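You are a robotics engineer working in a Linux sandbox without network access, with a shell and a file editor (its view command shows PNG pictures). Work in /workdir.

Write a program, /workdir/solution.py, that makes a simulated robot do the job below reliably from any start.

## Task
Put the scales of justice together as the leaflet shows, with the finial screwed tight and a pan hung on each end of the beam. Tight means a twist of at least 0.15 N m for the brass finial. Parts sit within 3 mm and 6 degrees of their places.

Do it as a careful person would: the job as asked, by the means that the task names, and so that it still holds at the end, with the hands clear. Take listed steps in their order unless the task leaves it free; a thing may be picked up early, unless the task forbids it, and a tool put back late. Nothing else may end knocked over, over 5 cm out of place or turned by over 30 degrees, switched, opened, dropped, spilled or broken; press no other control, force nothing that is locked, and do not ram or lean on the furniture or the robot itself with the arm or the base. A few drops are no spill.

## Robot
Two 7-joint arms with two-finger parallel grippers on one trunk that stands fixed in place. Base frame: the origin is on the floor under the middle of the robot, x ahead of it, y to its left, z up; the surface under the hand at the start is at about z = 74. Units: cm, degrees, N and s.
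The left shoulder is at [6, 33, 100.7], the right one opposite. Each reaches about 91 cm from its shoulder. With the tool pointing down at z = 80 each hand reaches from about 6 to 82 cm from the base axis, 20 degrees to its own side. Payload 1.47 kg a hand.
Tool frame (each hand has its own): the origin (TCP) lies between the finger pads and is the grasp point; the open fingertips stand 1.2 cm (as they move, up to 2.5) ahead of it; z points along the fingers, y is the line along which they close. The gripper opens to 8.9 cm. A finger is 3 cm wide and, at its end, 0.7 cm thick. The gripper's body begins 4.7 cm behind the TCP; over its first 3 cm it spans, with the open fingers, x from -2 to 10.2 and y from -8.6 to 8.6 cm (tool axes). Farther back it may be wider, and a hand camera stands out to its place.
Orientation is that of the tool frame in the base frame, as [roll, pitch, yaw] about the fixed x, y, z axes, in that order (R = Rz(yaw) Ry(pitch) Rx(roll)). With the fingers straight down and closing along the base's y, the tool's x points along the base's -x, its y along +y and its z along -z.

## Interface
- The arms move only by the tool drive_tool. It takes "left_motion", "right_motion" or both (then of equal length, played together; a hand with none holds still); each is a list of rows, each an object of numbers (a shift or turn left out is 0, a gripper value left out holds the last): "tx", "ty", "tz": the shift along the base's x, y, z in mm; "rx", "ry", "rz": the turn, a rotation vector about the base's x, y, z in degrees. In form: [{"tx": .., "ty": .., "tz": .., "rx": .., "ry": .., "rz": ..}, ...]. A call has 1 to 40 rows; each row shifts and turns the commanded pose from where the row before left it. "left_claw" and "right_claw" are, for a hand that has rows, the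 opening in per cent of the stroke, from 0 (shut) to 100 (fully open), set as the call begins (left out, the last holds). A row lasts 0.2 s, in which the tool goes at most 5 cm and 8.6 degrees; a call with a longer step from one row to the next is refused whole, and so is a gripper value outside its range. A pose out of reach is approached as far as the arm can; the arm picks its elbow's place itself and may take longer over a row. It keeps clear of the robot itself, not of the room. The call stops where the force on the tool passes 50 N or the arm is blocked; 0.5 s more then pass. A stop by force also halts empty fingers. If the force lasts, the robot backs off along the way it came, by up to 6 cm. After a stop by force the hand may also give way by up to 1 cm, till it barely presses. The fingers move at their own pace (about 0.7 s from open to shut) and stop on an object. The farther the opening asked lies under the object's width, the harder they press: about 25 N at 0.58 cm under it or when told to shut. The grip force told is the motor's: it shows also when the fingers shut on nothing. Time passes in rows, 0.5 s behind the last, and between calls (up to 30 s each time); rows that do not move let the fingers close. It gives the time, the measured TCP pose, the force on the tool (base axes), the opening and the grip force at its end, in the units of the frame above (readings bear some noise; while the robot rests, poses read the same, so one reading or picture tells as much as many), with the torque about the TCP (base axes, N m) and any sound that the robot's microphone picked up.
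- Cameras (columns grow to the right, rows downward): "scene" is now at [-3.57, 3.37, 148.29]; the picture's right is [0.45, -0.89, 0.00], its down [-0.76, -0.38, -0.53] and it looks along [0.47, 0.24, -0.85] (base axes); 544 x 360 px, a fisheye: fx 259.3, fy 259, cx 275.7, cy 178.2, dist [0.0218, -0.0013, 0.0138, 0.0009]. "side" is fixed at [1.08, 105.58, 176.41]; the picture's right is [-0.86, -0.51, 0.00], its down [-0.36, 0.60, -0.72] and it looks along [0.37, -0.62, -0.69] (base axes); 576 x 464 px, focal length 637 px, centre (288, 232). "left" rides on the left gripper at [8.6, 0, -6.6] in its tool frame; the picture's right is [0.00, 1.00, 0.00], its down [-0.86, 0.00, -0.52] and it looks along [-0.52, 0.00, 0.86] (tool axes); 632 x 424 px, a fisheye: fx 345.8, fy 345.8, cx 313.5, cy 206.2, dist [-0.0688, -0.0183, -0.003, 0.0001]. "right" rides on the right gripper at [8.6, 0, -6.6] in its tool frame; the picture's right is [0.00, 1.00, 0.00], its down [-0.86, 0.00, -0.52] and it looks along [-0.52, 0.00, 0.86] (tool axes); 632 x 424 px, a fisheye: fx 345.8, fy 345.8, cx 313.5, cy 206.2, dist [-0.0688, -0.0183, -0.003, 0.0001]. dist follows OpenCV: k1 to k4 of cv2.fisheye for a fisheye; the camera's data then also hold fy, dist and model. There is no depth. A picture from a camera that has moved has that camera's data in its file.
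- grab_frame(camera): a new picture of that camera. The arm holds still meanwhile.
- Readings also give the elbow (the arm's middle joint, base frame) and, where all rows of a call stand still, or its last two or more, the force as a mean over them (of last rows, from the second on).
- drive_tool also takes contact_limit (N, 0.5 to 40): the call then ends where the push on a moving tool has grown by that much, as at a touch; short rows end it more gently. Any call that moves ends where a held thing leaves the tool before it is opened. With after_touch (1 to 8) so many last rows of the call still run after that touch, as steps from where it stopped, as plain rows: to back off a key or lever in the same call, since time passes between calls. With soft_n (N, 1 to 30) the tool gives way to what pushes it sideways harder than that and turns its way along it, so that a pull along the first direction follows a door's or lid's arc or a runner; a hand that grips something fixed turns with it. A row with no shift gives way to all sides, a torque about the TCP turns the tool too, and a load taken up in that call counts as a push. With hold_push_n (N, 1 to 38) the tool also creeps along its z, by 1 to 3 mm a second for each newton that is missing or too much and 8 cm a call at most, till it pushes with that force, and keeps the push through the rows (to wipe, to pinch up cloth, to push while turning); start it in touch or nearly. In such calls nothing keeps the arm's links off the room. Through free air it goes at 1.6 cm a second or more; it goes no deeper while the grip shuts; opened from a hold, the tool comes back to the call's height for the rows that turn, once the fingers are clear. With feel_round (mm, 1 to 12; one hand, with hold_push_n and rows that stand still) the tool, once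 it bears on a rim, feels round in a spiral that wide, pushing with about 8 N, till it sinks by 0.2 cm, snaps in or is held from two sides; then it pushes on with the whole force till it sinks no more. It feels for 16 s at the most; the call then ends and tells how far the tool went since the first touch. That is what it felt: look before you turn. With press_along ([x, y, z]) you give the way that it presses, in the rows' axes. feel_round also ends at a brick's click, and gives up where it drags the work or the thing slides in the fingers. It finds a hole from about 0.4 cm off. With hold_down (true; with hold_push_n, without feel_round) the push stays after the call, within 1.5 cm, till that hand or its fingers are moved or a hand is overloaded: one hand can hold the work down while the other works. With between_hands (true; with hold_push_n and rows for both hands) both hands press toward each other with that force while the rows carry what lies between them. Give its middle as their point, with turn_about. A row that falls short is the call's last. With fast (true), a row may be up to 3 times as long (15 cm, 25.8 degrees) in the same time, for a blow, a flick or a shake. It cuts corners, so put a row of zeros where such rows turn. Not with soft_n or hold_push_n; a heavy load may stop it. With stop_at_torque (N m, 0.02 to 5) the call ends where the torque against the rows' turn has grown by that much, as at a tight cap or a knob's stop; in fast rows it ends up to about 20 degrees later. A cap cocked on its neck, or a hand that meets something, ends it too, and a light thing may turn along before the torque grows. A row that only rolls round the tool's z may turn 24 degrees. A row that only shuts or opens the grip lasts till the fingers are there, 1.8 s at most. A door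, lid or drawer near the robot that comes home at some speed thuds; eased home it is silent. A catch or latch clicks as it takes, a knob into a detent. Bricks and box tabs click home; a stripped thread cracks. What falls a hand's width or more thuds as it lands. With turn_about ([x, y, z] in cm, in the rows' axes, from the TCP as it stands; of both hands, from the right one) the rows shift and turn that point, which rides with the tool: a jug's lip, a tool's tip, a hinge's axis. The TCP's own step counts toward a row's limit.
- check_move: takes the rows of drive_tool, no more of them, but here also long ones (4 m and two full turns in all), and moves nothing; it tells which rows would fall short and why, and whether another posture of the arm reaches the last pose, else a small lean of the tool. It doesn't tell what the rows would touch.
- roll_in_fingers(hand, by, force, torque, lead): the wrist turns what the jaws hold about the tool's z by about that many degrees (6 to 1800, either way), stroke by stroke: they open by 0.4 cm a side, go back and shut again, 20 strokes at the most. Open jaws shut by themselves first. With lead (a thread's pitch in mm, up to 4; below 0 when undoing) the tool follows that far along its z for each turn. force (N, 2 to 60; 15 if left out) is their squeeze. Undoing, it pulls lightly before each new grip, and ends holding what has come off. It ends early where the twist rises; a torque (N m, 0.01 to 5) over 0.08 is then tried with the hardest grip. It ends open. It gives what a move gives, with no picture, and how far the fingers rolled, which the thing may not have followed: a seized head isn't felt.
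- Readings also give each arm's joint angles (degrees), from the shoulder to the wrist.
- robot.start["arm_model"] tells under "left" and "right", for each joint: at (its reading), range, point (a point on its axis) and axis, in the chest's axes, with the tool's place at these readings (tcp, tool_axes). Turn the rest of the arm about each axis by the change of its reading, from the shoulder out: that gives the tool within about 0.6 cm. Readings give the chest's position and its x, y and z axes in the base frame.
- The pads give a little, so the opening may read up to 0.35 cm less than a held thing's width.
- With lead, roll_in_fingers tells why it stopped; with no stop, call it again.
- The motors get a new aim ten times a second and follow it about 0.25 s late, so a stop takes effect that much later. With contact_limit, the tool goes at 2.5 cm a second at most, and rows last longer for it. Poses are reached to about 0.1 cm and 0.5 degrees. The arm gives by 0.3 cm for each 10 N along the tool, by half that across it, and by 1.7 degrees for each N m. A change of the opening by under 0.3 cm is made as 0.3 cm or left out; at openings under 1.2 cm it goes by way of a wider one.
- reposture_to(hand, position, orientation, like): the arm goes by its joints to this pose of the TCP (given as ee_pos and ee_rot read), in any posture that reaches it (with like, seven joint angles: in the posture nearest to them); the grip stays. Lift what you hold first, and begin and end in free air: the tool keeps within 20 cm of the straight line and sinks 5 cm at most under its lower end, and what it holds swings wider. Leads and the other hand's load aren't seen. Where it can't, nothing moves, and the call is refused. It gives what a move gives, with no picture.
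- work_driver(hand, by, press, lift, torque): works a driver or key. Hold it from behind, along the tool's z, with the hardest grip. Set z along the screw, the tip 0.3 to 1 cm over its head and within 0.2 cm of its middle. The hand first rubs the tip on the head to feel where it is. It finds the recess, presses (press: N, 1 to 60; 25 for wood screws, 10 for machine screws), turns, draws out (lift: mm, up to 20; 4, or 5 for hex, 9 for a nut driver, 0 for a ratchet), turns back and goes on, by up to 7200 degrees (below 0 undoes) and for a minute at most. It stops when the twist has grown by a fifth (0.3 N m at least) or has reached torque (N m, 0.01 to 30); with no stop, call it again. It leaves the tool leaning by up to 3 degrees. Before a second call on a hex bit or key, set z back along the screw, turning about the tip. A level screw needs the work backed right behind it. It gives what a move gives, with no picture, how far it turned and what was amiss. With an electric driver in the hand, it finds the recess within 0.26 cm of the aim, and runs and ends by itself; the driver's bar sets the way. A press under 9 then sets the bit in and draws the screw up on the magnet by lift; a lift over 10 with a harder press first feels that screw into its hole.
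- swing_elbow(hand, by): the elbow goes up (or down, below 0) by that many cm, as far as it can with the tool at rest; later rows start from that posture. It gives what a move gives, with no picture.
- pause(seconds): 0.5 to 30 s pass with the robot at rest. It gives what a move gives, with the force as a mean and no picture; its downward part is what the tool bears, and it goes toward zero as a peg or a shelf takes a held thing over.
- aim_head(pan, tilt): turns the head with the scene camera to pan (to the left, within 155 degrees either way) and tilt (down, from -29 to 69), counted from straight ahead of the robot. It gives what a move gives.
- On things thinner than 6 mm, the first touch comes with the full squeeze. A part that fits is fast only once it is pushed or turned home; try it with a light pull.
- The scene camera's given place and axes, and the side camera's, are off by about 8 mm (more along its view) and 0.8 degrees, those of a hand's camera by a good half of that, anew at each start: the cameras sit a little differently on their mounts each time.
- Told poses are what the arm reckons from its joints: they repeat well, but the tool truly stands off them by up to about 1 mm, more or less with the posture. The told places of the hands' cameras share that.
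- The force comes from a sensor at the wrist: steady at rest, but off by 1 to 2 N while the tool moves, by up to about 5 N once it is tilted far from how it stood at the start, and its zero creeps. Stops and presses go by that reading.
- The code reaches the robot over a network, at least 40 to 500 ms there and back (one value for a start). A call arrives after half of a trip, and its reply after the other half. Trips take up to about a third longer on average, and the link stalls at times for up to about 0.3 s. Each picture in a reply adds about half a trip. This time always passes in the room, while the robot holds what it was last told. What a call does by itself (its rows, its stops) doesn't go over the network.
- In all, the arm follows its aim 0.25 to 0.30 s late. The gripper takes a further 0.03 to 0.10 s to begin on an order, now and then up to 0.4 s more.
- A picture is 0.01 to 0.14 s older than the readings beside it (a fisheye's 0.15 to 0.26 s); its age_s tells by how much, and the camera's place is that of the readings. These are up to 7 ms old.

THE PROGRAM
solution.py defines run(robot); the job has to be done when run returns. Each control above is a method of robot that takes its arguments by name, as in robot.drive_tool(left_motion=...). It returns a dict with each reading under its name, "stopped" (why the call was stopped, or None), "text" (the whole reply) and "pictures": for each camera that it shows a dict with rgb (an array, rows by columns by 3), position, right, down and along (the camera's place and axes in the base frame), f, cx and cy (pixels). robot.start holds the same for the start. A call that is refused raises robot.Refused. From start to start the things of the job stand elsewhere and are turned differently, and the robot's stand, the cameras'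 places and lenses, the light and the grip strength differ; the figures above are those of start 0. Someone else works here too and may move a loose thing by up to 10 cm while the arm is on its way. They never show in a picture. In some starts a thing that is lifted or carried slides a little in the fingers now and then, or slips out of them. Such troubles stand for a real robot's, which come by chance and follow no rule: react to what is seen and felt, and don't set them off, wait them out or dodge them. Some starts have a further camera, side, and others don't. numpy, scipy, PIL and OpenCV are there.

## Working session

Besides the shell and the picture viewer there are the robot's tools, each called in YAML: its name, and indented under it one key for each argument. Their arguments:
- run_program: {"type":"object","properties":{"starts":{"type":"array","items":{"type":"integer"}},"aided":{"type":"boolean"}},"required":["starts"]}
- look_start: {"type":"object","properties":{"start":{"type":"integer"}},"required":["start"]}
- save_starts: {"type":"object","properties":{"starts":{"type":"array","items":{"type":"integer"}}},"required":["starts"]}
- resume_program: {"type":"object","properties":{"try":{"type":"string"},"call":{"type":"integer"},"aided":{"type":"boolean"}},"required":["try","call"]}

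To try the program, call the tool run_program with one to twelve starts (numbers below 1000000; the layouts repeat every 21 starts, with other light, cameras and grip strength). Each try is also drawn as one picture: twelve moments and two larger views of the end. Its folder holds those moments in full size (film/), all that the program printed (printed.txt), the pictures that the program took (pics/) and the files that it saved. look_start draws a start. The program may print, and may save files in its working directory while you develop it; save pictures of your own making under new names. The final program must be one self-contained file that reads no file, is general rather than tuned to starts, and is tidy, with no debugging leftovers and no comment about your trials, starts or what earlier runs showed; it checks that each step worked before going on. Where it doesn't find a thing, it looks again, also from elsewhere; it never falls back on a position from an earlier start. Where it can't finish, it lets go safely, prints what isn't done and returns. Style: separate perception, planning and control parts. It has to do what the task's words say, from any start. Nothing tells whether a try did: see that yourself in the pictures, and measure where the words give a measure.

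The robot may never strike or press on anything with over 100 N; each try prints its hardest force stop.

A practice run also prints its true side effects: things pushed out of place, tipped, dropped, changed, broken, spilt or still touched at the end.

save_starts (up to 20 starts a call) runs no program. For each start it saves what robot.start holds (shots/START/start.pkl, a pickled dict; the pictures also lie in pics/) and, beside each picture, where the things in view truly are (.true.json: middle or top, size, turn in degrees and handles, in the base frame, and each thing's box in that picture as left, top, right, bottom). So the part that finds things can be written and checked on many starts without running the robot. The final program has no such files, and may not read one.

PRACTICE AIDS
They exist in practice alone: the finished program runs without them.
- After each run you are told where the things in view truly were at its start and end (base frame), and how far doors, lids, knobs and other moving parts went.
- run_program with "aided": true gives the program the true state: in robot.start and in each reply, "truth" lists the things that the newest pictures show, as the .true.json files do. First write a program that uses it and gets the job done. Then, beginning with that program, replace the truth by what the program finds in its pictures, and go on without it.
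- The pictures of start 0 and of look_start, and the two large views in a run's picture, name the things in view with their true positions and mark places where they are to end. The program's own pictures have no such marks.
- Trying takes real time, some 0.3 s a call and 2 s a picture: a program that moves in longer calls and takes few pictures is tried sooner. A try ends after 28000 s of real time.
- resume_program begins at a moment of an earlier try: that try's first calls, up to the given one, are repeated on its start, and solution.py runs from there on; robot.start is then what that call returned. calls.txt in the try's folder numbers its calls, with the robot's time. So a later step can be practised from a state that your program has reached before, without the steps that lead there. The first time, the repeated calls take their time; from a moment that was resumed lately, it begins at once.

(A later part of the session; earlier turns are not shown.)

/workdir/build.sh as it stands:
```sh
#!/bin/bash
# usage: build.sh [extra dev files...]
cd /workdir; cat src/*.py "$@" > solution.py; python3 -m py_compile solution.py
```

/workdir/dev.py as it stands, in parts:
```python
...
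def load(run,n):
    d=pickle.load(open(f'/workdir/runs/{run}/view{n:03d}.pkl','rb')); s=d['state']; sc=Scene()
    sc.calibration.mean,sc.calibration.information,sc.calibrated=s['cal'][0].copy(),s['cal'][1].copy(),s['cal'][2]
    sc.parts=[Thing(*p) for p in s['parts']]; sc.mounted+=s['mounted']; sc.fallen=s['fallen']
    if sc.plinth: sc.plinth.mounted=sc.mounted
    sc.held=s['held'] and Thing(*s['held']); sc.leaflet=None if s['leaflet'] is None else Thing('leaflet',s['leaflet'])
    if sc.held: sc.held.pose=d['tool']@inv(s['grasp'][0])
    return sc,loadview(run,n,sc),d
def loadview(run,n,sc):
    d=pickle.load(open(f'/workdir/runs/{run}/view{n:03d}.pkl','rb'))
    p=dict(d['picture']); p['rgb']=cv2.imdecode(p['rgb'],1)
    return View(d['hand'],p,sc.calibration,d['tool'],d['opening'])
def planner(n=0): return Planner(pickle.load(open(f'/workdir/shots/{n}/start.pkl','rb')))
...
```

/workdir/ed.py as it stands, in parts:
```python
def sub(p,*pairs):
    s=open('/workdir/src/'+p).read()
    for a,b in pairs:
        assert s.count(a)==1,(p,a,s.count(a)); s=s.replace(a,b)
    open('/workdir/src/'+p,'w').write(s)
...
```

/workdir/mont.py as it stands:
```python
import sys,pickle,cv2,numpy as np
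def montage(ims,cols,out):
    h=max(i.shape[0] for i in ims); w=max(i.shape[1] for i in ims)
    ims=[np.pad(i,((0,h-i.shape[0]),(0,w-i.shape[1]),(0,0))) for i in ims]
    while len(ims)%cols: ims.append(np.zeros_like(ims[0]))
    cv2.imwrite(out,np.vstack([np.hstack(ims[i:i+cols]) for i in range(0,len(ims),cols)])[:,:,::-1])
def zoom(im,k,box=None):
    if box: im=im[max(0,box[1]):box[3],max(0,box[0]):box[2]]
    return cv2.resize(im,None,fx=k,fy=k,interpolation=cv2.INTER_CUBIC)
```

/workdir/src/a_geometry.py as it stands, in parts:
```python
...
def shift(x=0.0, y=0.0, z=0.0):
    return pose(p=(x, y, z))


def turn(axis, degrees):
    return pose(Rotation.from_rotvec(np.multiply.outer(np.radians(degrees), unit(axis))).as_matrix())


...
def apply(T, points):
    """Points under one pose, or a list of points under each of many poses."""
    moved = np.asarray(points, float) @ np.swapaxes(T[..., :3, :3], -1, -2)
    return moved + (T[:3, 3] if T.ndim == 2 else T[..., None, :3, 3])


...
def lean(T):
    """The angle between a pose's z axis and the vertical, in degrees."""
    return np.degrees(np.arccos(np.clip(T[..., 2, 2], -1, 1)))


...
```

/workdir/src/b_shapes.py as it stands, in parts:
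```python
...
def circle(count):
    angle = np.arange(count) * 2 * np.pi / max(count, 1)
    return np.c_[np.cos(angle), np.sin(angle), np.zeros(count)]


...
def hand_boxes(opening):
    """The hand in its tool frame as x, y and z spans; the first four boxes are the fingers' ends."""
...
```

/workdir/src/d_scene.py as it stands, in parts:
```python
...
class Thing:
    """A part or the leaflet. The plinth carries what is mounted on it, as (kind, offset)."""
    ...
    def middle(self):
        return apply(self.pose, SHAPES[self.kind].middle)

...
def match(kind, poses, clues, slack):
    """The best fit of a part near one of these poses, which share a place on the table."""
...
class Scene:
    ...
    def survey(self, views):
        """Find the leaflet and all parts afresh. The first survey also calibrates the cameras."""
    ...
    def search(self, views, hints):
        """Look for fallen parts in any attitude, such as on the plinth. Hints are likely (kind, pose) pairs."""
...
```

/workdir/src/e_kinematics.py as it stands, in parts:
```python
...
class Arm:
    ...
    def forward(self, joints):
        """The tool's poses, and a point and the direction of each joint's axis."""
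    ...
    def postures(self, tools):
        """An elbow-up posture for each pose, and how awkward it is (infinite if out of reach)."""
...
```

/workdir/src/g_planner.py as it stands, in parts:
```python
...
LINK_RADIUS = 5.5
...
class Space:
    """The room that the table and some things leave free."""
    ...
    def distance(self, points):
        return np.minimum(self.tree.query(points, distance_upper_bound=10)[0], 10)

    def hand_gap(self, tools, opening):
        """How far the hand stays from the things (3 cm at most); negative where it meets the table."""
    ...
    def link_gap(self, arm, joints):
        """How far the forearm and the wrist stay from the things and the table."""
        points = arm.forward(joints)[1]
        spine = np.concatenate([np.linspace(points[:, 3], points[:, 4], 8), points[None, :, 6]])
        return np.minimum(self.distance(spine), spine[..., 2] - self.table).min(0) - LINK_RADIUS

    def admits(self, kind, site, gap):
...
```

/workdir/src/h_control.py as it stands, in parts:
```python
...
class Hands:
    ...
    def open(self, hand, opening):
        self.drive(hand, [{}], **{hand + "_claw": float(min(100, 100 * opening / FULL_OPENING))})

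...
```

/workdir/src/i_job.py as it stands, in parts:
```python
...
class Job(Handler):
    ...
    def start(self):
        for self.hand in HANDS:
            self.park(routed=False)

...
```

```bash
cd /workdir && cat src/e_kinematics.py; grep -h -o "the [a-z]* [a-z ]* leant on[^|]*" runs/*/out.txt | sort | uniq -c; cat > t102.py <<'E'
from dev import *
P=planner(0); arm=P.arms['left']
J=np.array([[2.4, 70.4, 42.1, 64.1, -1.8, 26.1, -60.2]])
T,pts=arm.forward(J)[:2]; print(T[0]); print(pts[0])
pl=Thing('plinth',shift(66.2,14.1,74)@turn(Z,-9)); pl.mounted.append(('column',shift(z=3)))
sp=Space([pl],74); print('gap',sp.link_gap(arm,J))
J2,c=arm.postures(T); print(J2,c,sp.link_gap(arm,J2)); print(arm.forward(J2)[1][0])
G=T@shift(z=4.2); J3,c=arm.postures(G); print(J3,c,sp.link_gap(arm,J3))
st=pickle.load(open('shots/0/start.pkl','rb')); print(st['arm_model']['left'])
E
python t102.py
```

```text
# ---------------------------------------------------------------------------
# Planning: the arms' kinematics
# ---------------------------------------------------------------------------

WRIST_LENGTH = 24.7      # from the TCP back to the wrist
WRIST_OFFSET = 7.6       # from the tool's axis to the wrist
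LONGEST_STRETCH = 64.2   # from the shoulder to the wrist, a little short of straight
BASE_ROOM = (14, 23)     # how far the wrist keeps from the upright base of its own arm and of the other one
TURN_WEIGHT = 20.0       # cm that count as much as one radian


class Arm:
    """Forward and inverse kinematics of one arm, for many postures at once."""

    def __init__(self, start, hand):
        model = start["arm_model"][hand]
        chest = pose(np.transpose(start["chest axes"]), start["chest position"])
        self.at = np.array(model["at"])
        self.low, self.high = np.transpose(model["range"])
        self.points = apply(chest, model["point"])
        self.axes = unit(np.array(model["axis"]) @ chest[:3, :3].T)
        self.crosses = np.cross(np.eye(3), self.axes[:, None])
        tool = chest @ pose(np.transpose(model["tool_axes"]), model["tcp"])
        self.tool = pose(Rotation.from_matrix(tool[:3, :3]).as_matrix(), tool[:3, 3])
        self.shoulder = self.points[0]
        self.bases = np.array([self.shoulder, apply(chest, start["arm_model"][HANDS[hand == "left"]]["point"][0])])

    def stretch(self, tools):
        """How far the wrist is from the shoulder, at the least, for each pose of the tool."""
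        x, y, z = np.einsum("...ij,...i->j...", tools[..., :3, :3], self.shoulder - tools[..., :3, 3])
        return np.hypot(np.hypot(x, y) - WRIST_OFFSET, z + WRIST_LENGTH)

    def crowding(self, joints):
        """How far the wrist reaches into the room round the arms' bases, for each posture."""
        spans = self.forward(joints)[1][:, [4, 6], None] - self.bases
        return (BASE_ROOM - np.linalg.norm(spans[..., :2], axis=-1)).max((1, 2))

    def forward(self, joints):
        """The tool's poses, and a point and the direction of each joint's axis."""
        angles = np.radians(joints - self.at)[..., None, None]
        R, t = np.tile(np.eye(3), (len(joints), 1, 1)), 0
        points, axes = [], []
        for i, cross in enumerate(self.crosses):
            points.append(R @ self.points[i] + t)
            axes.append(R @ self.axes[i])
            R = R @ (np.eye(3) + np.sin(angles[:, i]) * cross + (1 - np.cos(angles[:, i])) * (cross @ cross))
            t = points[-1] - R @ self.points[i]
        return pose(R, t) @ self.tool, np.stack(points, 1), np.stack(axes, 1)

    def solve(self, tools, joints, rounds, mobility=np.ones(7)):
        """Postures near the given ones for these poses, and whether they get there."""
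        for _ in range(rounds):
            reached, points, axes = self.forward(joints)
            turns = np.cross(reached[:, :3, :3], tools[:, :3, :3], axis=1).sum(2) / 2
            error = np.hstack([tools[:, :3, 3] - reached[:, :3, 3], TURN_WEIGHT * turns])
            rates = np.concatenate([np.cross(axes, reached[:, None, :3, 3] - points), TURN_WEIGHT * axes], 2)
            eased = rates * mobility[:, None]
            steps = np.degrees(eased @ np.linalg.solve(rates.transpose(0, 2, 1) @ eased + np.eye(6), error[..., None]))
            joints = joints + steps[..., 0] / np.maximum(1, np.abs(steps).max(1) / 20)
        return joints, np.linalg.norm(error, axis=1) < 0.1

    def postures(self, tools):
        """An elbow-up posture for each pose, and how awkward it is (infinite if out of reach)."""
        wrist = tools[:, :3, 3] - WRIST_LENGTH * tools[:, :3, 2] - self.shoulder
        joints = np.tile([0.0, 15, 0, 95, 0, 70, 0], (len(tools), 1))
        joints[:, 0] = -np.degrees(np.arctan2(wrist[:, 1], wrist[:, 0]))
        own = inv(self.forward(joints)[0]) @ tools
        joints[:, 6] = np.degrees(np.arctan2(own[:, 1, 0] - own[:, 0, 1], own[:, 0, 0] + own[:, 1, 1]))
        joints[:, 6] *= np.sign(self.axes[6] @ self.tool[:3, 2])
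        joints, reached = self.solve(tools, joints, 25, np.array([1, 1, 0.02, 1, 1, 1, 1]))
        joints[:, 6] = (joints[:, 6] + 180) % 360 - 180
        stretch = np.linalg.norm(self.forward(joints)[1][:, 4] - self.shoulder, axis=1)
        elbow, roll, bend, spin = joints[:, 3:].T
        usable = (reached & (stretch < LONGEST_STRETCH) & (elbow > 20) & (bend > -70) & (bend < 135)
                  & (joints > self.low + 15).all(1) & (joints < self.high - 15).all(1) & (self.crowding(joints) < 0))
        cost = (np.maximum(stretch - 60, 0) ** 2 / 20 + (roll / 120) ** 2
                + np.maximum(1 - np.abs(bend) / 25, 0) + (np.maximum(np.abs(spin) - 100, 0) / 55) ** 2)
        return joints, np.where(usable, cost, np.inf)

    def follow(self, tools, joints):
        """The postures that the arm passes through along these poses, or None."""
        passed = [joints]
        for tool in tools:
            (joints,), (reached,) = self.solve(tool[None], joints[None], 5)
            if not reached or (joints < self.low + 3).any() or (joints > self.high - 3).any():
                return None
            passed.append(joints)
        crowding = self.crowding(np.array(passed))
        return np.array(passed[1:]) if crowding.max() < max(crowding[0], 0) + 2 else None


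[[ 0.222 -0.95   0.221 73.988]
 [-0.673 -0.313 -0.67  -8.285]
 [ 0.705  0.    -0.709 80.206]
 [ 0.     0.     0.     1.   ]]
[[  6.017  32.989 100.69 ]
 [  6.017  32.989 100.69 ]
 [ 33.589  31.826 110.515]
 [ 34.751  28.26  106.851]
 [ 61.442   8.727  95.037]
 [ 61.442   8.727  95.037]
 [ 70.682   1.749  90.826]]
gap [3.206]
[[ 25.274  62.609   1.2    60.351  55.787  36.64  -86.617]] [0.325] [4.5]
[[  6.017  32.989 100.69 ]
 [  6.017  32.989 100.69 ]
 [ 29.534  21.877 114.165]
 [ 31.673  20.747 109.514]
 [ 61.238   6.177  97.385]
 [ 61.238   6.177  97.385]
 [ 70.682   1.749  90.826]]
[[ 26.935  73.241   1.239  46.453  51.957  37.486 -80.993]] [0.81] [4.5]
{'at': [-59.07, -23.08, 45.35, 122.22, 16.85, 75.0, 159.4], 'range': [[-175.0, 175.0], [-116.0, 118.0], [-175.0, 175.0], [-3.0, 181.0], [-175.0, 175.0], [-95.0, 178.0], [-175.0, 175.0]], 'point': [[6.0, 33.0, 0.0], [6.0, 33.0, 0.0], [0.1, 23.15, 26.95], [5.04, 24.14, 28.4], [38.61, 34.33, 26.75], [38.61, 34.33, 26.75], [45.74, 36.99, 17.06]], 'axis': [[0.0, 0.0, -1.0], [-0.8578, 0.514, 0.0], [0.2015, 0.3363, -0.9199], [-0.2664, 0.9226, 0.2789], [-0.9048, -0.3391, 0.2575], [-0.3512, 0.9363, -0.0013], [-0.0017, 0.0007, 1.0]], 'slides': [False, False, False, False, False, False, False], 'tcp': [45.77, 36.98, 2.08], 'tool_axes': [[-1.0, 0.0007, -0.0018], [0.0007, 1.0, -0.0007], [0.0017, -0.0007, -1.0]]}
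```

```bash
cd /workdir && ls runs/036_start102/* | head -30
```

```text
runs/036_start102/calls.txt
runs/036_start102/film.png
runs/036_start102/printed.txt
runs/036_start102/solution.py

runs/036_start102/film:
00_0s.png
01_17s.png
02_29s.png
03_39s.png
04_51s.png
05_78s.png
06_104s.png
07_115s.png
08_129s.png
09_150s.png
10_170s.png
11_175s.png

runs/036_start102/pics:
090_left.json
090_left.png
091_scene.json
091_scene.png
```

```bash
cd /workdir && cat >> t102.py <<'E'
print('---')
_,pts,ax=arm.forward(J); pts=pts[0]; ax=ax[0]; print(ax)
for name,q in (('stud',np.array([66.2,14.1,90.4])),('coltop',np.array([66.2,14.1,88.]))):
    d=q-pts[4]; print(name,'along J5',d@ax[4],'along J6',d@ax[5],'third',d@np.cross(ax[4],ax[5]),' | tool frame',apply(inv(T[0]),q))
print('elbow',(pts[3]-pts[4])@ax[4],(pts[3]-pts[4])@ax[5],(pts[3]-pts[4])@np.cross(ax[4],ax[5]))
print('wrist in tool',apply(inv(T[0]),pts[4]),apply(inv(T[0]),pts[6]),'J6 in tool',T[0][:3,:3].T@ax[5])
print(hand_boxes(3.4),CAMERA_BOX); print(sp.hand_gap(T,3.4))
im=cv2.imread('runs/036_start102/film/11_175s.png'); print(im.shape)
a=cv2.imread('runs/036_start102/pics/091_scene.png')
cv2.imwrite('z102.png',zoom(a,4,(60,0,340,180)))
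E
python t102.py | sed -n '/---/,$p'
```

```text
---
[[ 0.     0.    -1.   ]
 [ 0.042  0.999  0.   ]
 [-0.941  0.04  -0.335]
 [ 0.256  0.732 -0.632]
 [-0.609  0.629  0.482]
 [ 0.279  0.74  -0.612]
 [-0.221  0.67   0.709]]
stud along J5 -1.7545498527467356 along J6 8.142883119236762 third -1.9059572697222  | tool frame [ -9.605   0.39  -23.943]
coltop along J5 -2.912006668075357 along J6 9.612370214085475 third -0.4022505885124945  | tool frame [-11.298   0.389 -22.242]
elbow 34.255158366489425 -0.24358904159000724 7.747868952329129
wrist in tool [ -3.773   6.591 -24.68 ] [  0.004  -0.    -14.98 ] J6 in tool [-0.868 -0.497  0.   ]
[[[ -1.55    1.55 ]
  [  1.7     2.35 ]
  [ -1.452   2.448]]

 [[ -1.55    1.55 ]
  [ -2.35   -1.7  ]
  [ -1.452   2.448]]

 [[ -0.85    0.85 ]
  [  2.3     3.05 ]
  [ -1.452   1.848]]

 [[ -0.85    0.85 ]
  [ -3.05   -2.3  ]
  [ -1.452   1.848]]

 [[ -1.55    1.55 ]
  [  1.7     3.9  ]
  [ -4.7    -1.352]]

 [[ -1.55    1.55 ]
  [ -3.9    -1.7  ]
  [ -4.7    -1.352]]

 [[ -0.8     0.8  ]
  [  3.7     6.824]
  [ -8.     -2.352]]

 [[ -0.8     0.8  ]
  [ -6.824  -3.7  ]
  [ -8.     -2.352]]

 [[ -3.      3.3  ]
  [ -5.3     5.3  ]
  [ -8.     -4.7  ]]

 [[ -3.8     3.8  ]
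  [ -5.3     5.3  ]
  [-16.     -8.   ]]

 [[ -5.9    -3.   ]
  [ -1.9     1.9  ]
  [-12.2    -7.7  ]]

 [[ -4.5     4.5  ]
  [ -4.5     4.5  ]
  [-26.    -16.   ]]] ((3.0, 10.5), (-2.3, 2.3), (-11.5, -5.2))
[3.]
(400, 640, 3)
```

View /workdir/z102.png

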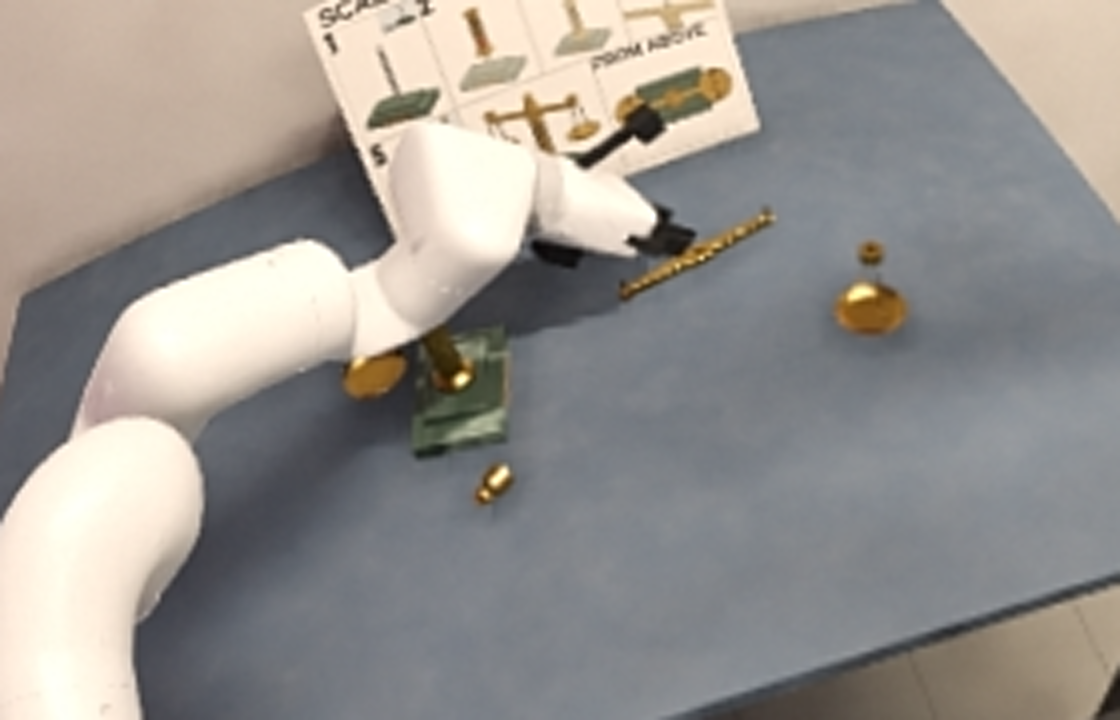

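```bash
cd /workdir && ls runs/033_start95 | wc -l; ls runs/*/view001.pkl | wc -l; cat > arm_ov.py <<'E'
from dev import *
def proj(p,P):
    R=np.column_stack([p[k] for k in('right','down','along')]); c=(P-p['position'])@R
    if p.get('model')=='fisheye':
        r=np.hypot(c[:,0],c[:,1]); a=np.arctan2(r,c[:,2]); b=a*np.polyval(np.r_[p['dist'][::-1],1],a*a); q=c[:,:2]*(b/r)[:,None]
    else: q=c[:,:2]/c[:,2:]
    return q*p['f']+(p['cx'],p['cy']),p['f']/np.linalg.norm(c,axis=1)
ims=[]
for n in range(21):
    try: st=pickle.load(open(f'shots/{n}/start.pkl','rb'))
    except Exception: continue
    for cam in ('side','scene'):
        if cam not in st['pictures'] or (cam=='scene' and n%3): continue
        p=st['pictures'][cam]
        for h in HANDS:
            arm=Arm(st,h); _,pts,ax=arm.forward(np.array([st[h+'_joint angles']])); pts=pts[0];ax=ax[0]
            S=np.array([pts[4]+a*ax[4]+b*ax[5] for a,b in ((28,0),(23,0),(18,0),(13,1),(8,3),(4,4),(0,4),(0,0))]+[pts[3],pts[6]])
            q,s=proj(p,S); im=zoom(np.ascontiguousarray(p['rgb'][...,:3]),2)
            for a,k in zip(q,s): cv2.circle(im,tuple((a*2).astype(int).tolist()),int(k*5.5*2),(255,0,0),1)
            c=(q[4]*2).astype(int)
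            if (c<100).any() or c[0]>im.shape[1]-100 or c[1]>im.shape[0]-100: continue
            w=int(s[4]*2*26); im=np.pad(im,((w,w),(w,w),(0,0)))[c[1]:c[1]+2*w,c[0]:c[0]+2*w]
            ims.append(cv2.resize(im,(380,380)))
print(len(ims)); montage(ims[:32:2],4,'arm.png')
E
python arm_ov.py; cat > solution.py <<'E'
def run(robot):
    def show(r): print(r["time_s"],r["left_ee_pos"],r["left_ee_rot"],r["left_joint angles"],r["left_elbow"],r.get("stopped"),[l for l in r["text"].split("\n") if not l.startswith(("left_","right_","chest","head","time","truth"))][:4])
    show(robot.start)
    show(robot.swing_elbow(hand="left",by=20))
    show(robot.swing_elbow(hand="left",by=20))
    show(robot.drive_tool(left_motion=[dict(tx=2.21/2,ty=-6.7/2,tz=-7.09/2)]*15,contact_limit=6))
E
```

```text
133
87
15
```

View /workdir/arm.png

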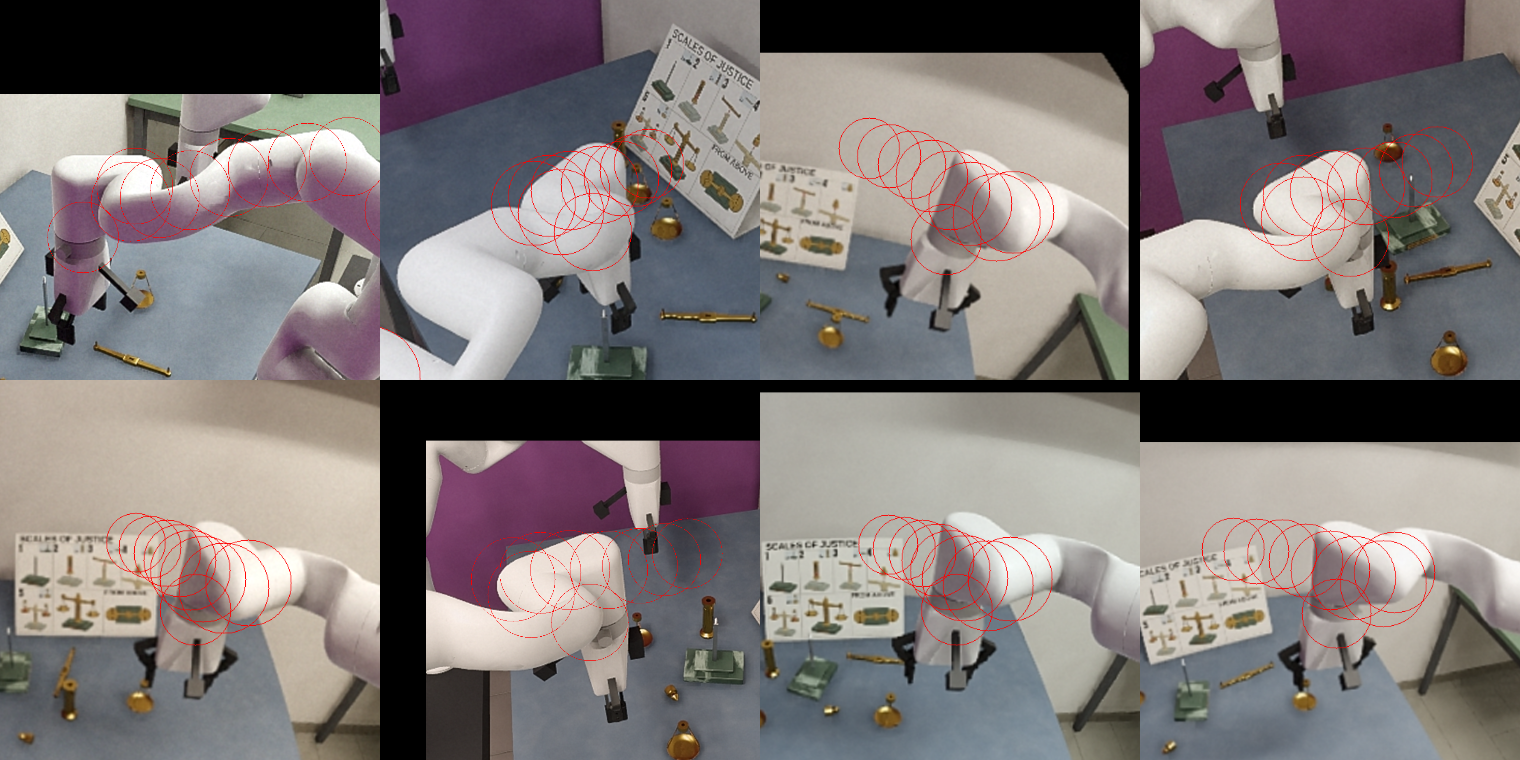

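resume_program:
  try: "035_start102"
  call: 65
  aided: true

```text
start 102: the program ran to its end; ended at 177 s after 3 calls; force stops 0; side effects: none; picture: runs/037_start102/film.png
truly, at the start (base frame, cm): marble plinth middle [68.5, 5.4, 82.2], turned -9.0 degrees; reeded column middle [67.9, 33.0, 79.5], turned 103.0 degrees; balance beam middle [75.1, -11.6, 75.2], turned 108.0 degrees; hanging pan middle [73.2, 22.6, 78.3], turned -8.0 degrees; hanging pan middle [61.0, -25.1, 78.3], turned 92.0 degrees; brass finial middle [53.2, 13.0, 75.2], turned 128.0 degrees
truly, at the end (base frame, cm): marble plinth middle [66.2, 14.1, 82.2], turned -9.0 degrees; reeded column middle [66.1, 14.0, 82.5], turned 104.0 degrees; balance beam middle [75.1, -11.6, 75.2], turned 108.0 degrees; hanging pan middle [73.2, 22.6, 78.3], turned -8.0 degrees; hanging pan middle [61.0, -25.1, 78.3], turned 92.0 degrees; brass finial middle [53.2, 13.0, 75.2], turned 128.0 degrees; leaflet middle [100.6, -1.4, 87.3], turned -81.0 degrees
171.0 [73.31, -5.66, 82.69] [179.8, -44.8, -71.5] [-3.0, 64.7, 43.7, 72.4, -1.0, 25.4, -60.5] [34.31, 30.9, 109.79] None ['taken']
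172.5 [73.33, -5.64, 82.71] [179.8, -44.8, -71.5] [8.6, 58.0, 25.2, 71.0, 30.1, 28.6, -77.8] [32.71, 26.7, 112.2] None ['left hand out of reach, approached as far as the arm can: row 1']
173.6 [73.33, -5.64, 82.71] [179.8, -44.8, -71.4] [15.7, 56.2, 13.9, 69.7, 44.1, 32.4, -84.3] [31.78, 24.41, 112.78] None ['left hand out of reach, approached as far as the arm can: row 1']
177.2 [74.97, -10.78, 77.51] [179.9, -44.8, -71.5] [22.1, 72.6, 11.9, 48.5, 39.5, 34.1, -77.4] [32.9, 20.9, 104.51] None ["left joints allow a turn about the tool's z of: [120.0, -260.0]"]
```

```bash
cd /workdir && ./build.sh && python - <<'E'
from ed import *
sub('e_kinematics.py',
('''TURN_WEIGHT = 20.0       # cm that count as much as one radian
''','''TURN_WEIGHT = 20.0       # cm that count as much as one radian

# The forearm's middle line, as cm back from the wrist and outward along the wrist's axis, where its housing bulges.
FOREARM = np.array([(32, 0), (27, 0), (22, 0), (17, 1), (12, 3), (8, 4), (4, 4), (0, 4), (0, 0)])
'''),
('''    def forward(self, joints):
''','''    def spine(self, joints):
        """Points along the middle of the arm, from the elbow to the hand, for each posture."""
        _, points, axes = self.forward(joints)
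        back = axes[:, 4] * np.sign(self.axes[4] @ (self.points[3] - self.points[4]))
        outward = axes[:, 5] * np.sign(self.shoulder[1])
        return np.hstack([points[:, [4]] + FOREARM @ np.stack([back, outward], 1), points[:, [3, 6]]])

    def forward(self, joints):
'''))
sub('g_planner.py',
('''        points = arm.forward(joints)[1]
        spine = np.concatenate([np.linspace(points[:, 3], points[:, 4], 8), points[None, :, 6]])
        return np.minimum(self.distance(spine), spine[..., 2] - self.table).min(0) - LINK_RADIUS
''','''        spine = arm.spine(joints)
        return np.minimum(self.distance(spine), spine[..., 2] - self.table).min(1) - LINK_RADIUS
'''))
E
sed -i "s/^            S=np.array(\[pts\[4\].*/            S=arm.spine(np.array([st[h+'_joint angles']]))[0]/" arm_ov.py && python arm_ov.py && python t102.py | grep gap
cat > gaps.py <<'E'
import os; os.environ['OMP_NUM_THREADS']='1'
from dev import *
import re
P=planner(0); out=[]
for f in sorted(glob.glob('runs/*/view001.pkl')):
    run=f.split('/')[1]; sp=None; best=(9,)
    if int(run[:3])<22: continue
    for l in open(f'runs/{run}/out.txt'):
        m=re.match(r'  view (\d+)',l)
        if m:
            s=pickle.load(open(f'runs/{run}/view{int(m.group(1)):03d}.pkl','rb'))['state']
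            parts=[Thing(*p) for p in s['parts']]
            for p in parts:
                if p.kind=='plinth': p.mounted=s['mounted']
            sp=Space(parts+([Thing('leaflet',s['leaflet'])] if s['leaflet'] is not None else []),74)
        m=re.match(r'   #(\d+).* J(\[[^\]]*\])',l)
        if m and sp:
            h='left' if 'left' in l.split('->')[0] else 'right'; J=np.array([eval(m.group(2))],float)
            g=sp.link_gap(P.arms[h],J)[0]; t=P.arms[h].spine(J)[0][:,2].min()-74-LINK_RADIUS
            best=min(best,(round(g,1),'table' if t<=g+1e-6 else 'thing',m.group(1),h,m.group(2)))
    out.append((*best,run))
for o in sorted(out)[:25]: print(o)
E
python gaps.py
```

```text
12
gap [-0.475]
(np.float64(0.5), 'table', '103', 'left', '[43, 52, 6, 129, -11, -65, -6]', '022_start21')
(np.float64(0.7), 'thing', '578', 'right', '[-11, 81, 66, 86, 13, 42, -106]', '026_start58')
(np.float64(0.9), 'thing', '70', 'left', '[4, 23, 21, 127, -15, 33, 51]', '026_start61')
(np.float64(1.2), 'table', '253', 'left', '[32, 70, 35, 80, -116, 112, 139]', '025_start33')
(np.float64(1.2), 'table', '304', 'left', '[38, 51, 15, 131, 8, -65, -13]', '025_start35')
(np.float64(1.3), 'table', '711', 'left', '[62, 69, 27, 75, -94, 119, 143]', '024_start39')
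(np.float64(1.3), 'thing', '71', 'left', '[13, 70, 25, 50, 7, 54, -78]', '030_start57')
(np.float64(1.4), 'thing', '69', 'left', '[4, 22, 22, 127, -15, 33, 51]', '024_start40')
(np.float64(1.7), 'thing', '72', 'left', '[16, 29, 42, 130, -78, 84, 155]', '024_start44')
(np.float64(1.8), 'thing', '77', 'right', '[31, 74, 33, 45, -32, 49, -5]', '023_start30')
(np.float64(1.9), 'table', '138', 'right', '[34, 60, 34, 115, 47, -73, -29]', '026_start33')
(np.float64(2.3), 'table', '93', 'left', '[79, 62, -36, 120, -1, -57, 35]', '025_start46')
(np.float64(2.5), 'table', '117', 'left', '[54, 49, -6, 130, -13, -61, 6]', '024_start42')
(np.float64(2.5), 'thing', '110', 'right', '[41, 54, 8, 76, -21, 34, 30]', '033_start93')
(np.float64(2.5), 'thing', '114', 'left', '[55, 44, -23, 133, -3, -54, 19]', '023_start22')
(np.float64(2.5), 'thing', '472', 'left', '[3, 42, 18, 100, 10, 18, -1]', '026_start35')
(np.float64(2.6), 'thing', '100', 'left', '[6, 73, 36, 50, -6, 54, -74]', '030_start48')
(np.float64(2.6), 'thing', '272', 'left', '[17, 58, 10, 66, -2, 41, 77]', '033_start95')
(np.float64(2.7), 'table', '134', 'left', '[47, 48, 2, 131, -11, -58, -1]', '026_start55')
(np.float64(2.8), 'thing', '100', 'left', '[-12, 31, 12, 113, 25, 32, 89]', '023_start21')
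(np.float64(2.8), 'thing', '186', 'left', '[-3, 47, 7, 90, -2, 24, -11]', '027_start66')
(np.float64(2.8), 'thing', '78', 'right', '[31, 56, 23, 75, -38, 38, 39]', '027_start72')
(np.float64(2.9), 'thing', '109', 'left', '[9, 38, 20, 101, -17, 44, -37]', '022_start36')
(np.float64(2.9), 'thing', '167', 'left', '[9, 38, 20, 101, -18, 44, -36]', '026_start57')
(np.float64(3.0), 'thing', '80', 'left', '[60, 44, -28, 135, -2, -53, 22]', '024_start43')
```

View /workdir/arm.png

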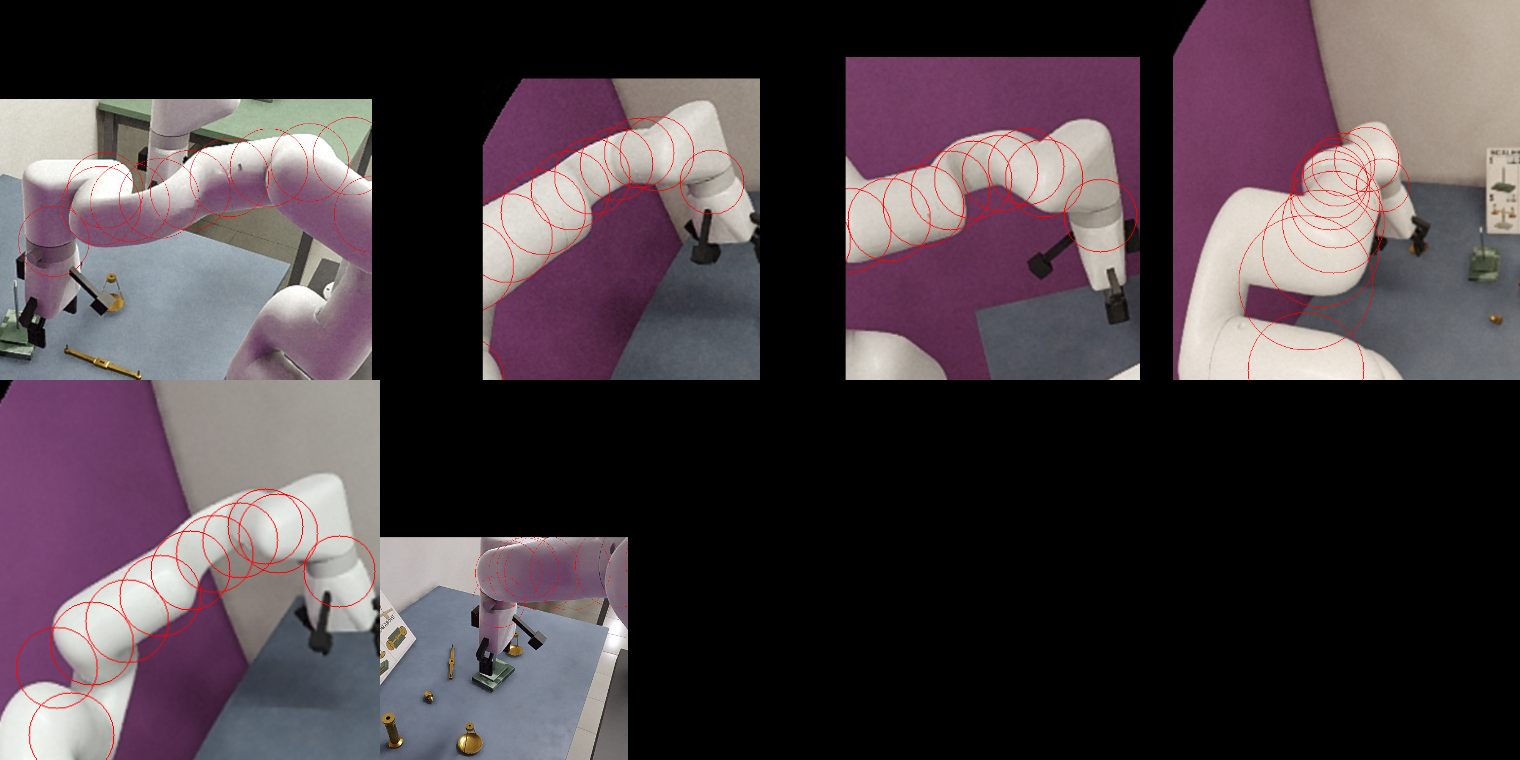

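```bash
cd /workdir && sed -i "s/for h in HANDS:/for h in HANDS[1:]:/; s/ims\[:32:2\]/ims[:8]/; s/c=(q\[4\]\*2)/c=(q[7]*2)/" arm_ov.py && python arm_ov.py
cat > res109.py <<'E'

_init=Job.__init__
def _i(self,robot):
    _init(self,robot); self.scene.mounted.append(('column',shift(z=STEP_TOP))); self.scene.fallen|={'column','beam'}
Job.__init__=_i
PATIENCE=12
_und=Job.undone
Job.undone=lambda s: _und(s) if len(s.scene.mounted)<2 else ()
E
./build.sh log.py res109.py
```

```text
11
```

View /workdir/arm.png

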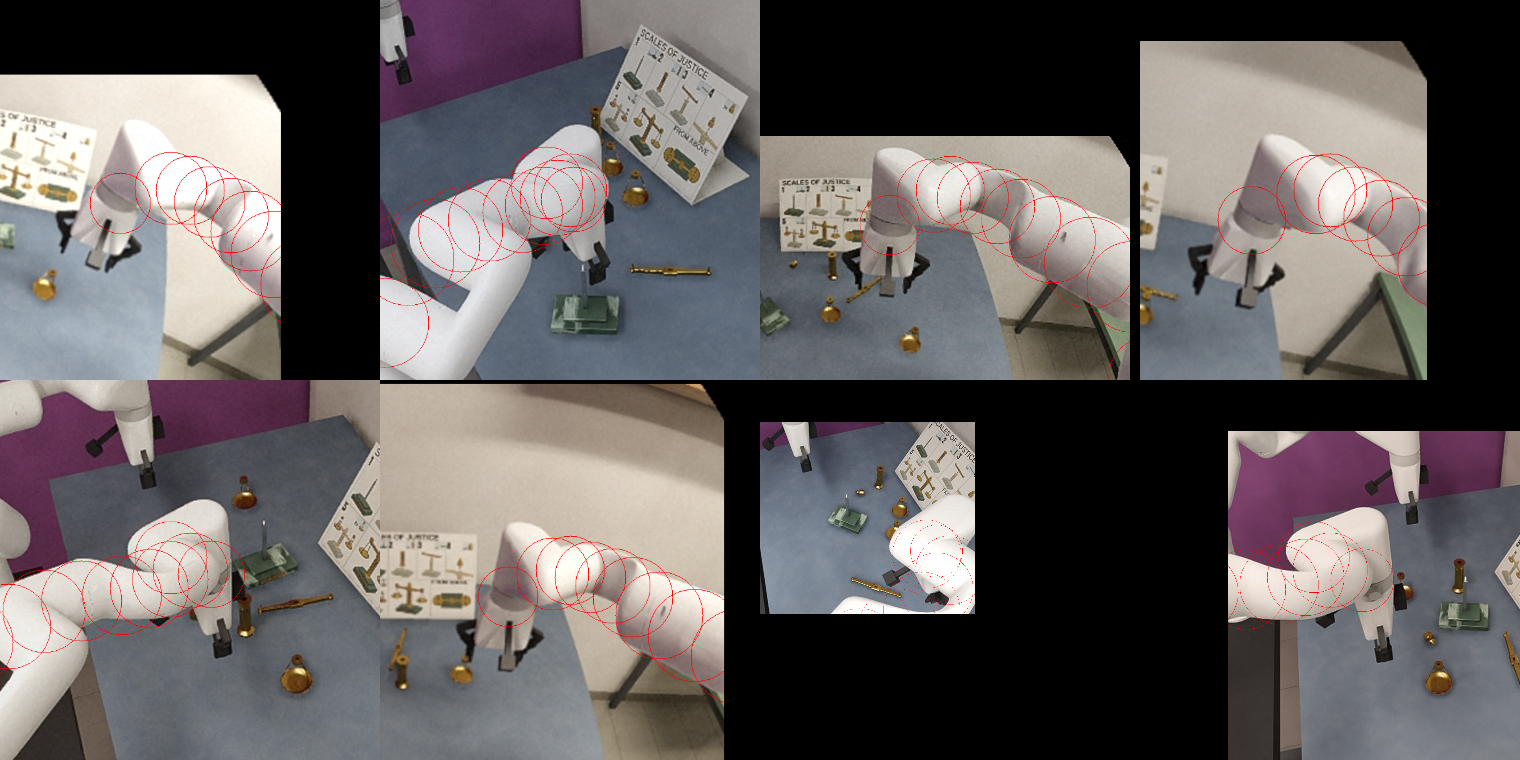

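resume_program:
  try: "035_start109"
  call: 284
  aided: true

```text
start 109: the program ran to its end; ended at 871 s after 47 calls; force stops 0; side effects: none; picture: runs/038_start109/film.png
truly, at the start (base frame, cm): marble plinth middle [66.0, 13.1, 82.2], turned -96.0 degrees; reeded column middle [71.7, 30.9, 79.5], turned -142.0 degrees; balance beam middle [61.3, -6.2, 75.2], turned 104.0 degrees; hanging pan middle [72.3, 40.7, 78.3], turned 85.0 degrees; hanging pan middle [48.2, 18.5, 78.3], turned -33.0 degrees; brass finial middle [61.7, 53.0, 75.2], turned -1.0 degrees
truly, at the end (base frame, cm): marble plinth middle [61.6, 17.5, 82.2], turned -95.0 degrees; reeded column middle [61.6, 17.5, 82.5], turned -118.0 degrees; balance beam middle [61.7, 17.5, 89.2], turned -96.0 degrees; hanging pan middle [72.3, 40.7, 78.3], turned 85.0 degrees; hanging pan middle [48.2, 18.5, 78.3], turned -33.0 degrees; brass finial middle [61.7, 53.0, 75.2], turned -1.0 degrees
The scales are put together.
VERDICT FAIL [38.82 90.  ]
```

```bash
cd /workdir && grep -v "route\|^   #" runs/038_start109/out.txt | cut -c1-420 | head -50; python - <<'E'
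from dev import *
d=pickle.load(open('runs/038_start109/view001.pkl','rb'))
for n in range(1,8):
    d=pickle.load(open(f'runs/038_start109/view{n:03d}.pkl','rb')); print([t for t in d['truth'] or [] if 'beam' in t['name']][:1])
E
```

```text
  view 1 call 9
  view 2 call 12
  view 3 call 15
  view 4 call 20
  view 5 call 23
  view 6 call 26
  _fitted (0.6s) plinth False [61.6  17.48 73.97] yaw 84.5 lean 0.0 fit 0.83 rise 0.00
  _fitted (0.6s) pan False [72.31 40.76 73.97] yaw 84.7 lean 0.0 fit 0.87 rise -0.00
  _fitted (0.6s) pan False [48.11 18.59 73.97] yaw 146.2 lean 0.0 fit 0.82 rise 0.00
  _fitted (0.3s) beam False [60.87 -6.38 73.95] yaw 107.1 lean 0.0 fit 0.87 rise 0.00
  _fitted (0.1s) finial False [59.73 53.1  75.19] yaw -2.4 lean 90.0 fit 0.84 rise -0.00
  survey (15.1s) plinth [61.6  17.48 73.97] yaw 84.5 lean 0.0; pan [72.31 40.76 73.97] yaw 84.7 lean 0.0; pan [48.11 18.59 73.97] yaw 146.2 lean 0.0; beam [60.87 -6.38 73.95] yaw 107.1 lean 0.0; finial [59.73 53.1  75.19] yaw -2.4 lean 90.0; leaflet [85.   29.   73.97] yaw 9.0 lean 0.0 cal [-0.08  0.57 -0.65 -0.    0.    0.    0.1   0.11 -0.67 -0.    0.   -0.   73.97]
  workable (1.2s) [61.6  17.48 73.97] yaw 84.5 lean 0.0 True
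  choose (0.2s) beam cost 5.1 left w1.95 tool [60.87 -6.38 76.65] tilt 0 -> seat [61.6  17.48 87.97] yaw 84.5 lean 0.0
  view 7 call 30
  _fitted (0.0s) beam False [60.82 -6.36 73.95] yaw 107.1 lean 0.0 fit 0.85 rise 0.00
  view 8 call 36
  locate_held (0.3s) [61.59 17.52 92.27] yaw -95.6 lean 0.2 in tool [ 0.02 -0.    2.7 ] fit 0.80
  _fitted (0.1s) plinth False [61.54 17.43 73.97] yaw 84.5 lean 0.0 fit 0.81 rise -0.02
  view 9 call 39
  locate_held (0.3s) [61.58 17.39 90.73] yaw -95.6 lean 0.2 in tool [ 0.03 -0.01  2.71] fit 0.80
  _fitted (0.1s) plinth False [61.58 17.45 73.97] yaw 84.5 lean 0.0 fit 0.82 rise -0.04
  lower (4.5s) beam over 0.14
  view 10 call 45
  _fitted (0.1s) plinth False [61.62 17.47 73.97] yaw 84.4 lean 0.0 fit 0.83 rise 0.01
  deviation (0.1s) beam [-0.    0.01  0.01] yaw -0.0 lean 0.2 fit 0.82
  _fitted (0.1s) plinth False [61.62 17.47 73.97] yaw 84.4 lean 0.0 fit 0.83 rise 0.01
  deviation (0.1s) beam [-0.    0.01  0.  ] yaw -0.0 lean 0.2 fit 0.81
the beam sits 0.1 mm and 0.2 degrees from its place
The scales are put together.
[{'name': 'balance beam', 'centre': [60.9, -6.4, 75.2], 'size': [18.3, 2.0, 2.5], 'yaw': 107.0, 'tilt': 0, 'foot_top_z': [74.0, 76.5]}]
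[{'name': 'balance beam', 'centre': [60.9, -6.4, 75.2], 'size': [18.3, 2.0, 2.5], 'yaw': 107.0, 'tilt': 0, 'foot_top_z': [74.0, 76.5]}]
[{'name': 'balance beam', 'centre': [60.9, -6.4, 75.2], 'size': [18.3, 2.0, 2.5], 'yaw': 107.0, 'tilt': 0, 'foot_top_z': [74.0, 76.5]}]
[{'name': 'balance beam', 'centre': [60.9, -6.4, 75.2], 'size': [18.3, 2.0, 2.5], 'yaw': 107.0, 'tilt': 0, 'foot_top_z': [74.0, 76.5]}]
[{'name': 'balance beam', 'centre': [60.9, -6.4, 75.2], 'size': [18.3, 2.0, 2.5], 'yaw': 107.0, 'tilt': 0, 'foot_top_z': [74.0, 76.5]}]
[{'name': 'balance beam', 'centre': [60.9, -6.4, 75.2], 'size': [18.3, 2.0, 2.5], 'yaw': 107.0, 'tilt': 0, 'foot_top_z': [74.0, 76.5]}]
[{'name': 'balance beam', 'centre': [60.9, -6.4, 75.2], 'size': [18.3, 2.0, 2.5], 'yaw': 107.0, 'tilt': 0, 'foot_top_z': [74.0, 76.5]}]
```

```bash
cd /workdir && ./build.sh; cat > r109.py <<'E'
from dev import *
run='038_start109'
sc,v,d=load(run,7); sc.fallen={'beam','column'}
views=[loadview(run,n,sc) for n in range(1,7)]
_r=Scene._readings
def rr(s,kinds,spot,clues):
    f=list(_r(s,kinds,spot,clues))
    if max(f,key=lambda f:f.score).kind=='beam': print([(x.kind,round(lean(x.pose)),int(x.score),round(x.fill,2)) for x in f if x.kind=='beam'])
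    return f
Scene._readings=rr
t=time.time(); sc.survey(views); print([(p.kind,p.middle.round(2),round(p.fit,2),p.perched,round(lean(p.pose))) for p in sc.parts],time.time()-t)
sc.search(views,[]); print([(p.kind,p.middle.round(2),round(p.fit,2),p.perched,round(lean(p.pose))) for p in sc.parts])
E
python r109.py
```

```text
[('beam', 0, 1331, np.float64(0.7)), ('beam', 90, 1221, np.float64(0.72)), ('beam', 121, 1345, np.float64(0.63))]
[('beam', 0, 1322, np.float64(0.7)), ('beam', 90, 1207, np.float64(0.72)), ('beam', 121, 1349, np.float64(0.63))]
[('plinth', array([61.6 , 17.48, 82.17]), np.float64(0.83), False, 0), ('pan', array([72.31, 40.76, 78.27]), np.float64(0.88), False, 0), ('pan', array([48.11, 18.59, 78.27]), np.float64(0.82), False, 0), ('beam', array([60.24, -6.55, 74.68]), np.float64(0.41), False, 121), ('finial', array([61.65, 53.03, 75.19]), np.float64(0.84), False, 90)] 12.66158151626587
[('plinth', array([61.6 , 17.48, 82.17]), np.float64(0.83), False, 0), ('pan', array([72.31, 40.76, 78.27]), np.float64(0.88), False, 0), ('pan', array([48.11, 18.59, 78.27]), np.float64(0.82), False, 0), ('finial', array([61.65, 53.03, 75.19]), np.float64(0.84), False, 90), ('beam', array([61.63, -6.13, 74.93]), np.float64(0.55), True, 96)]
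```

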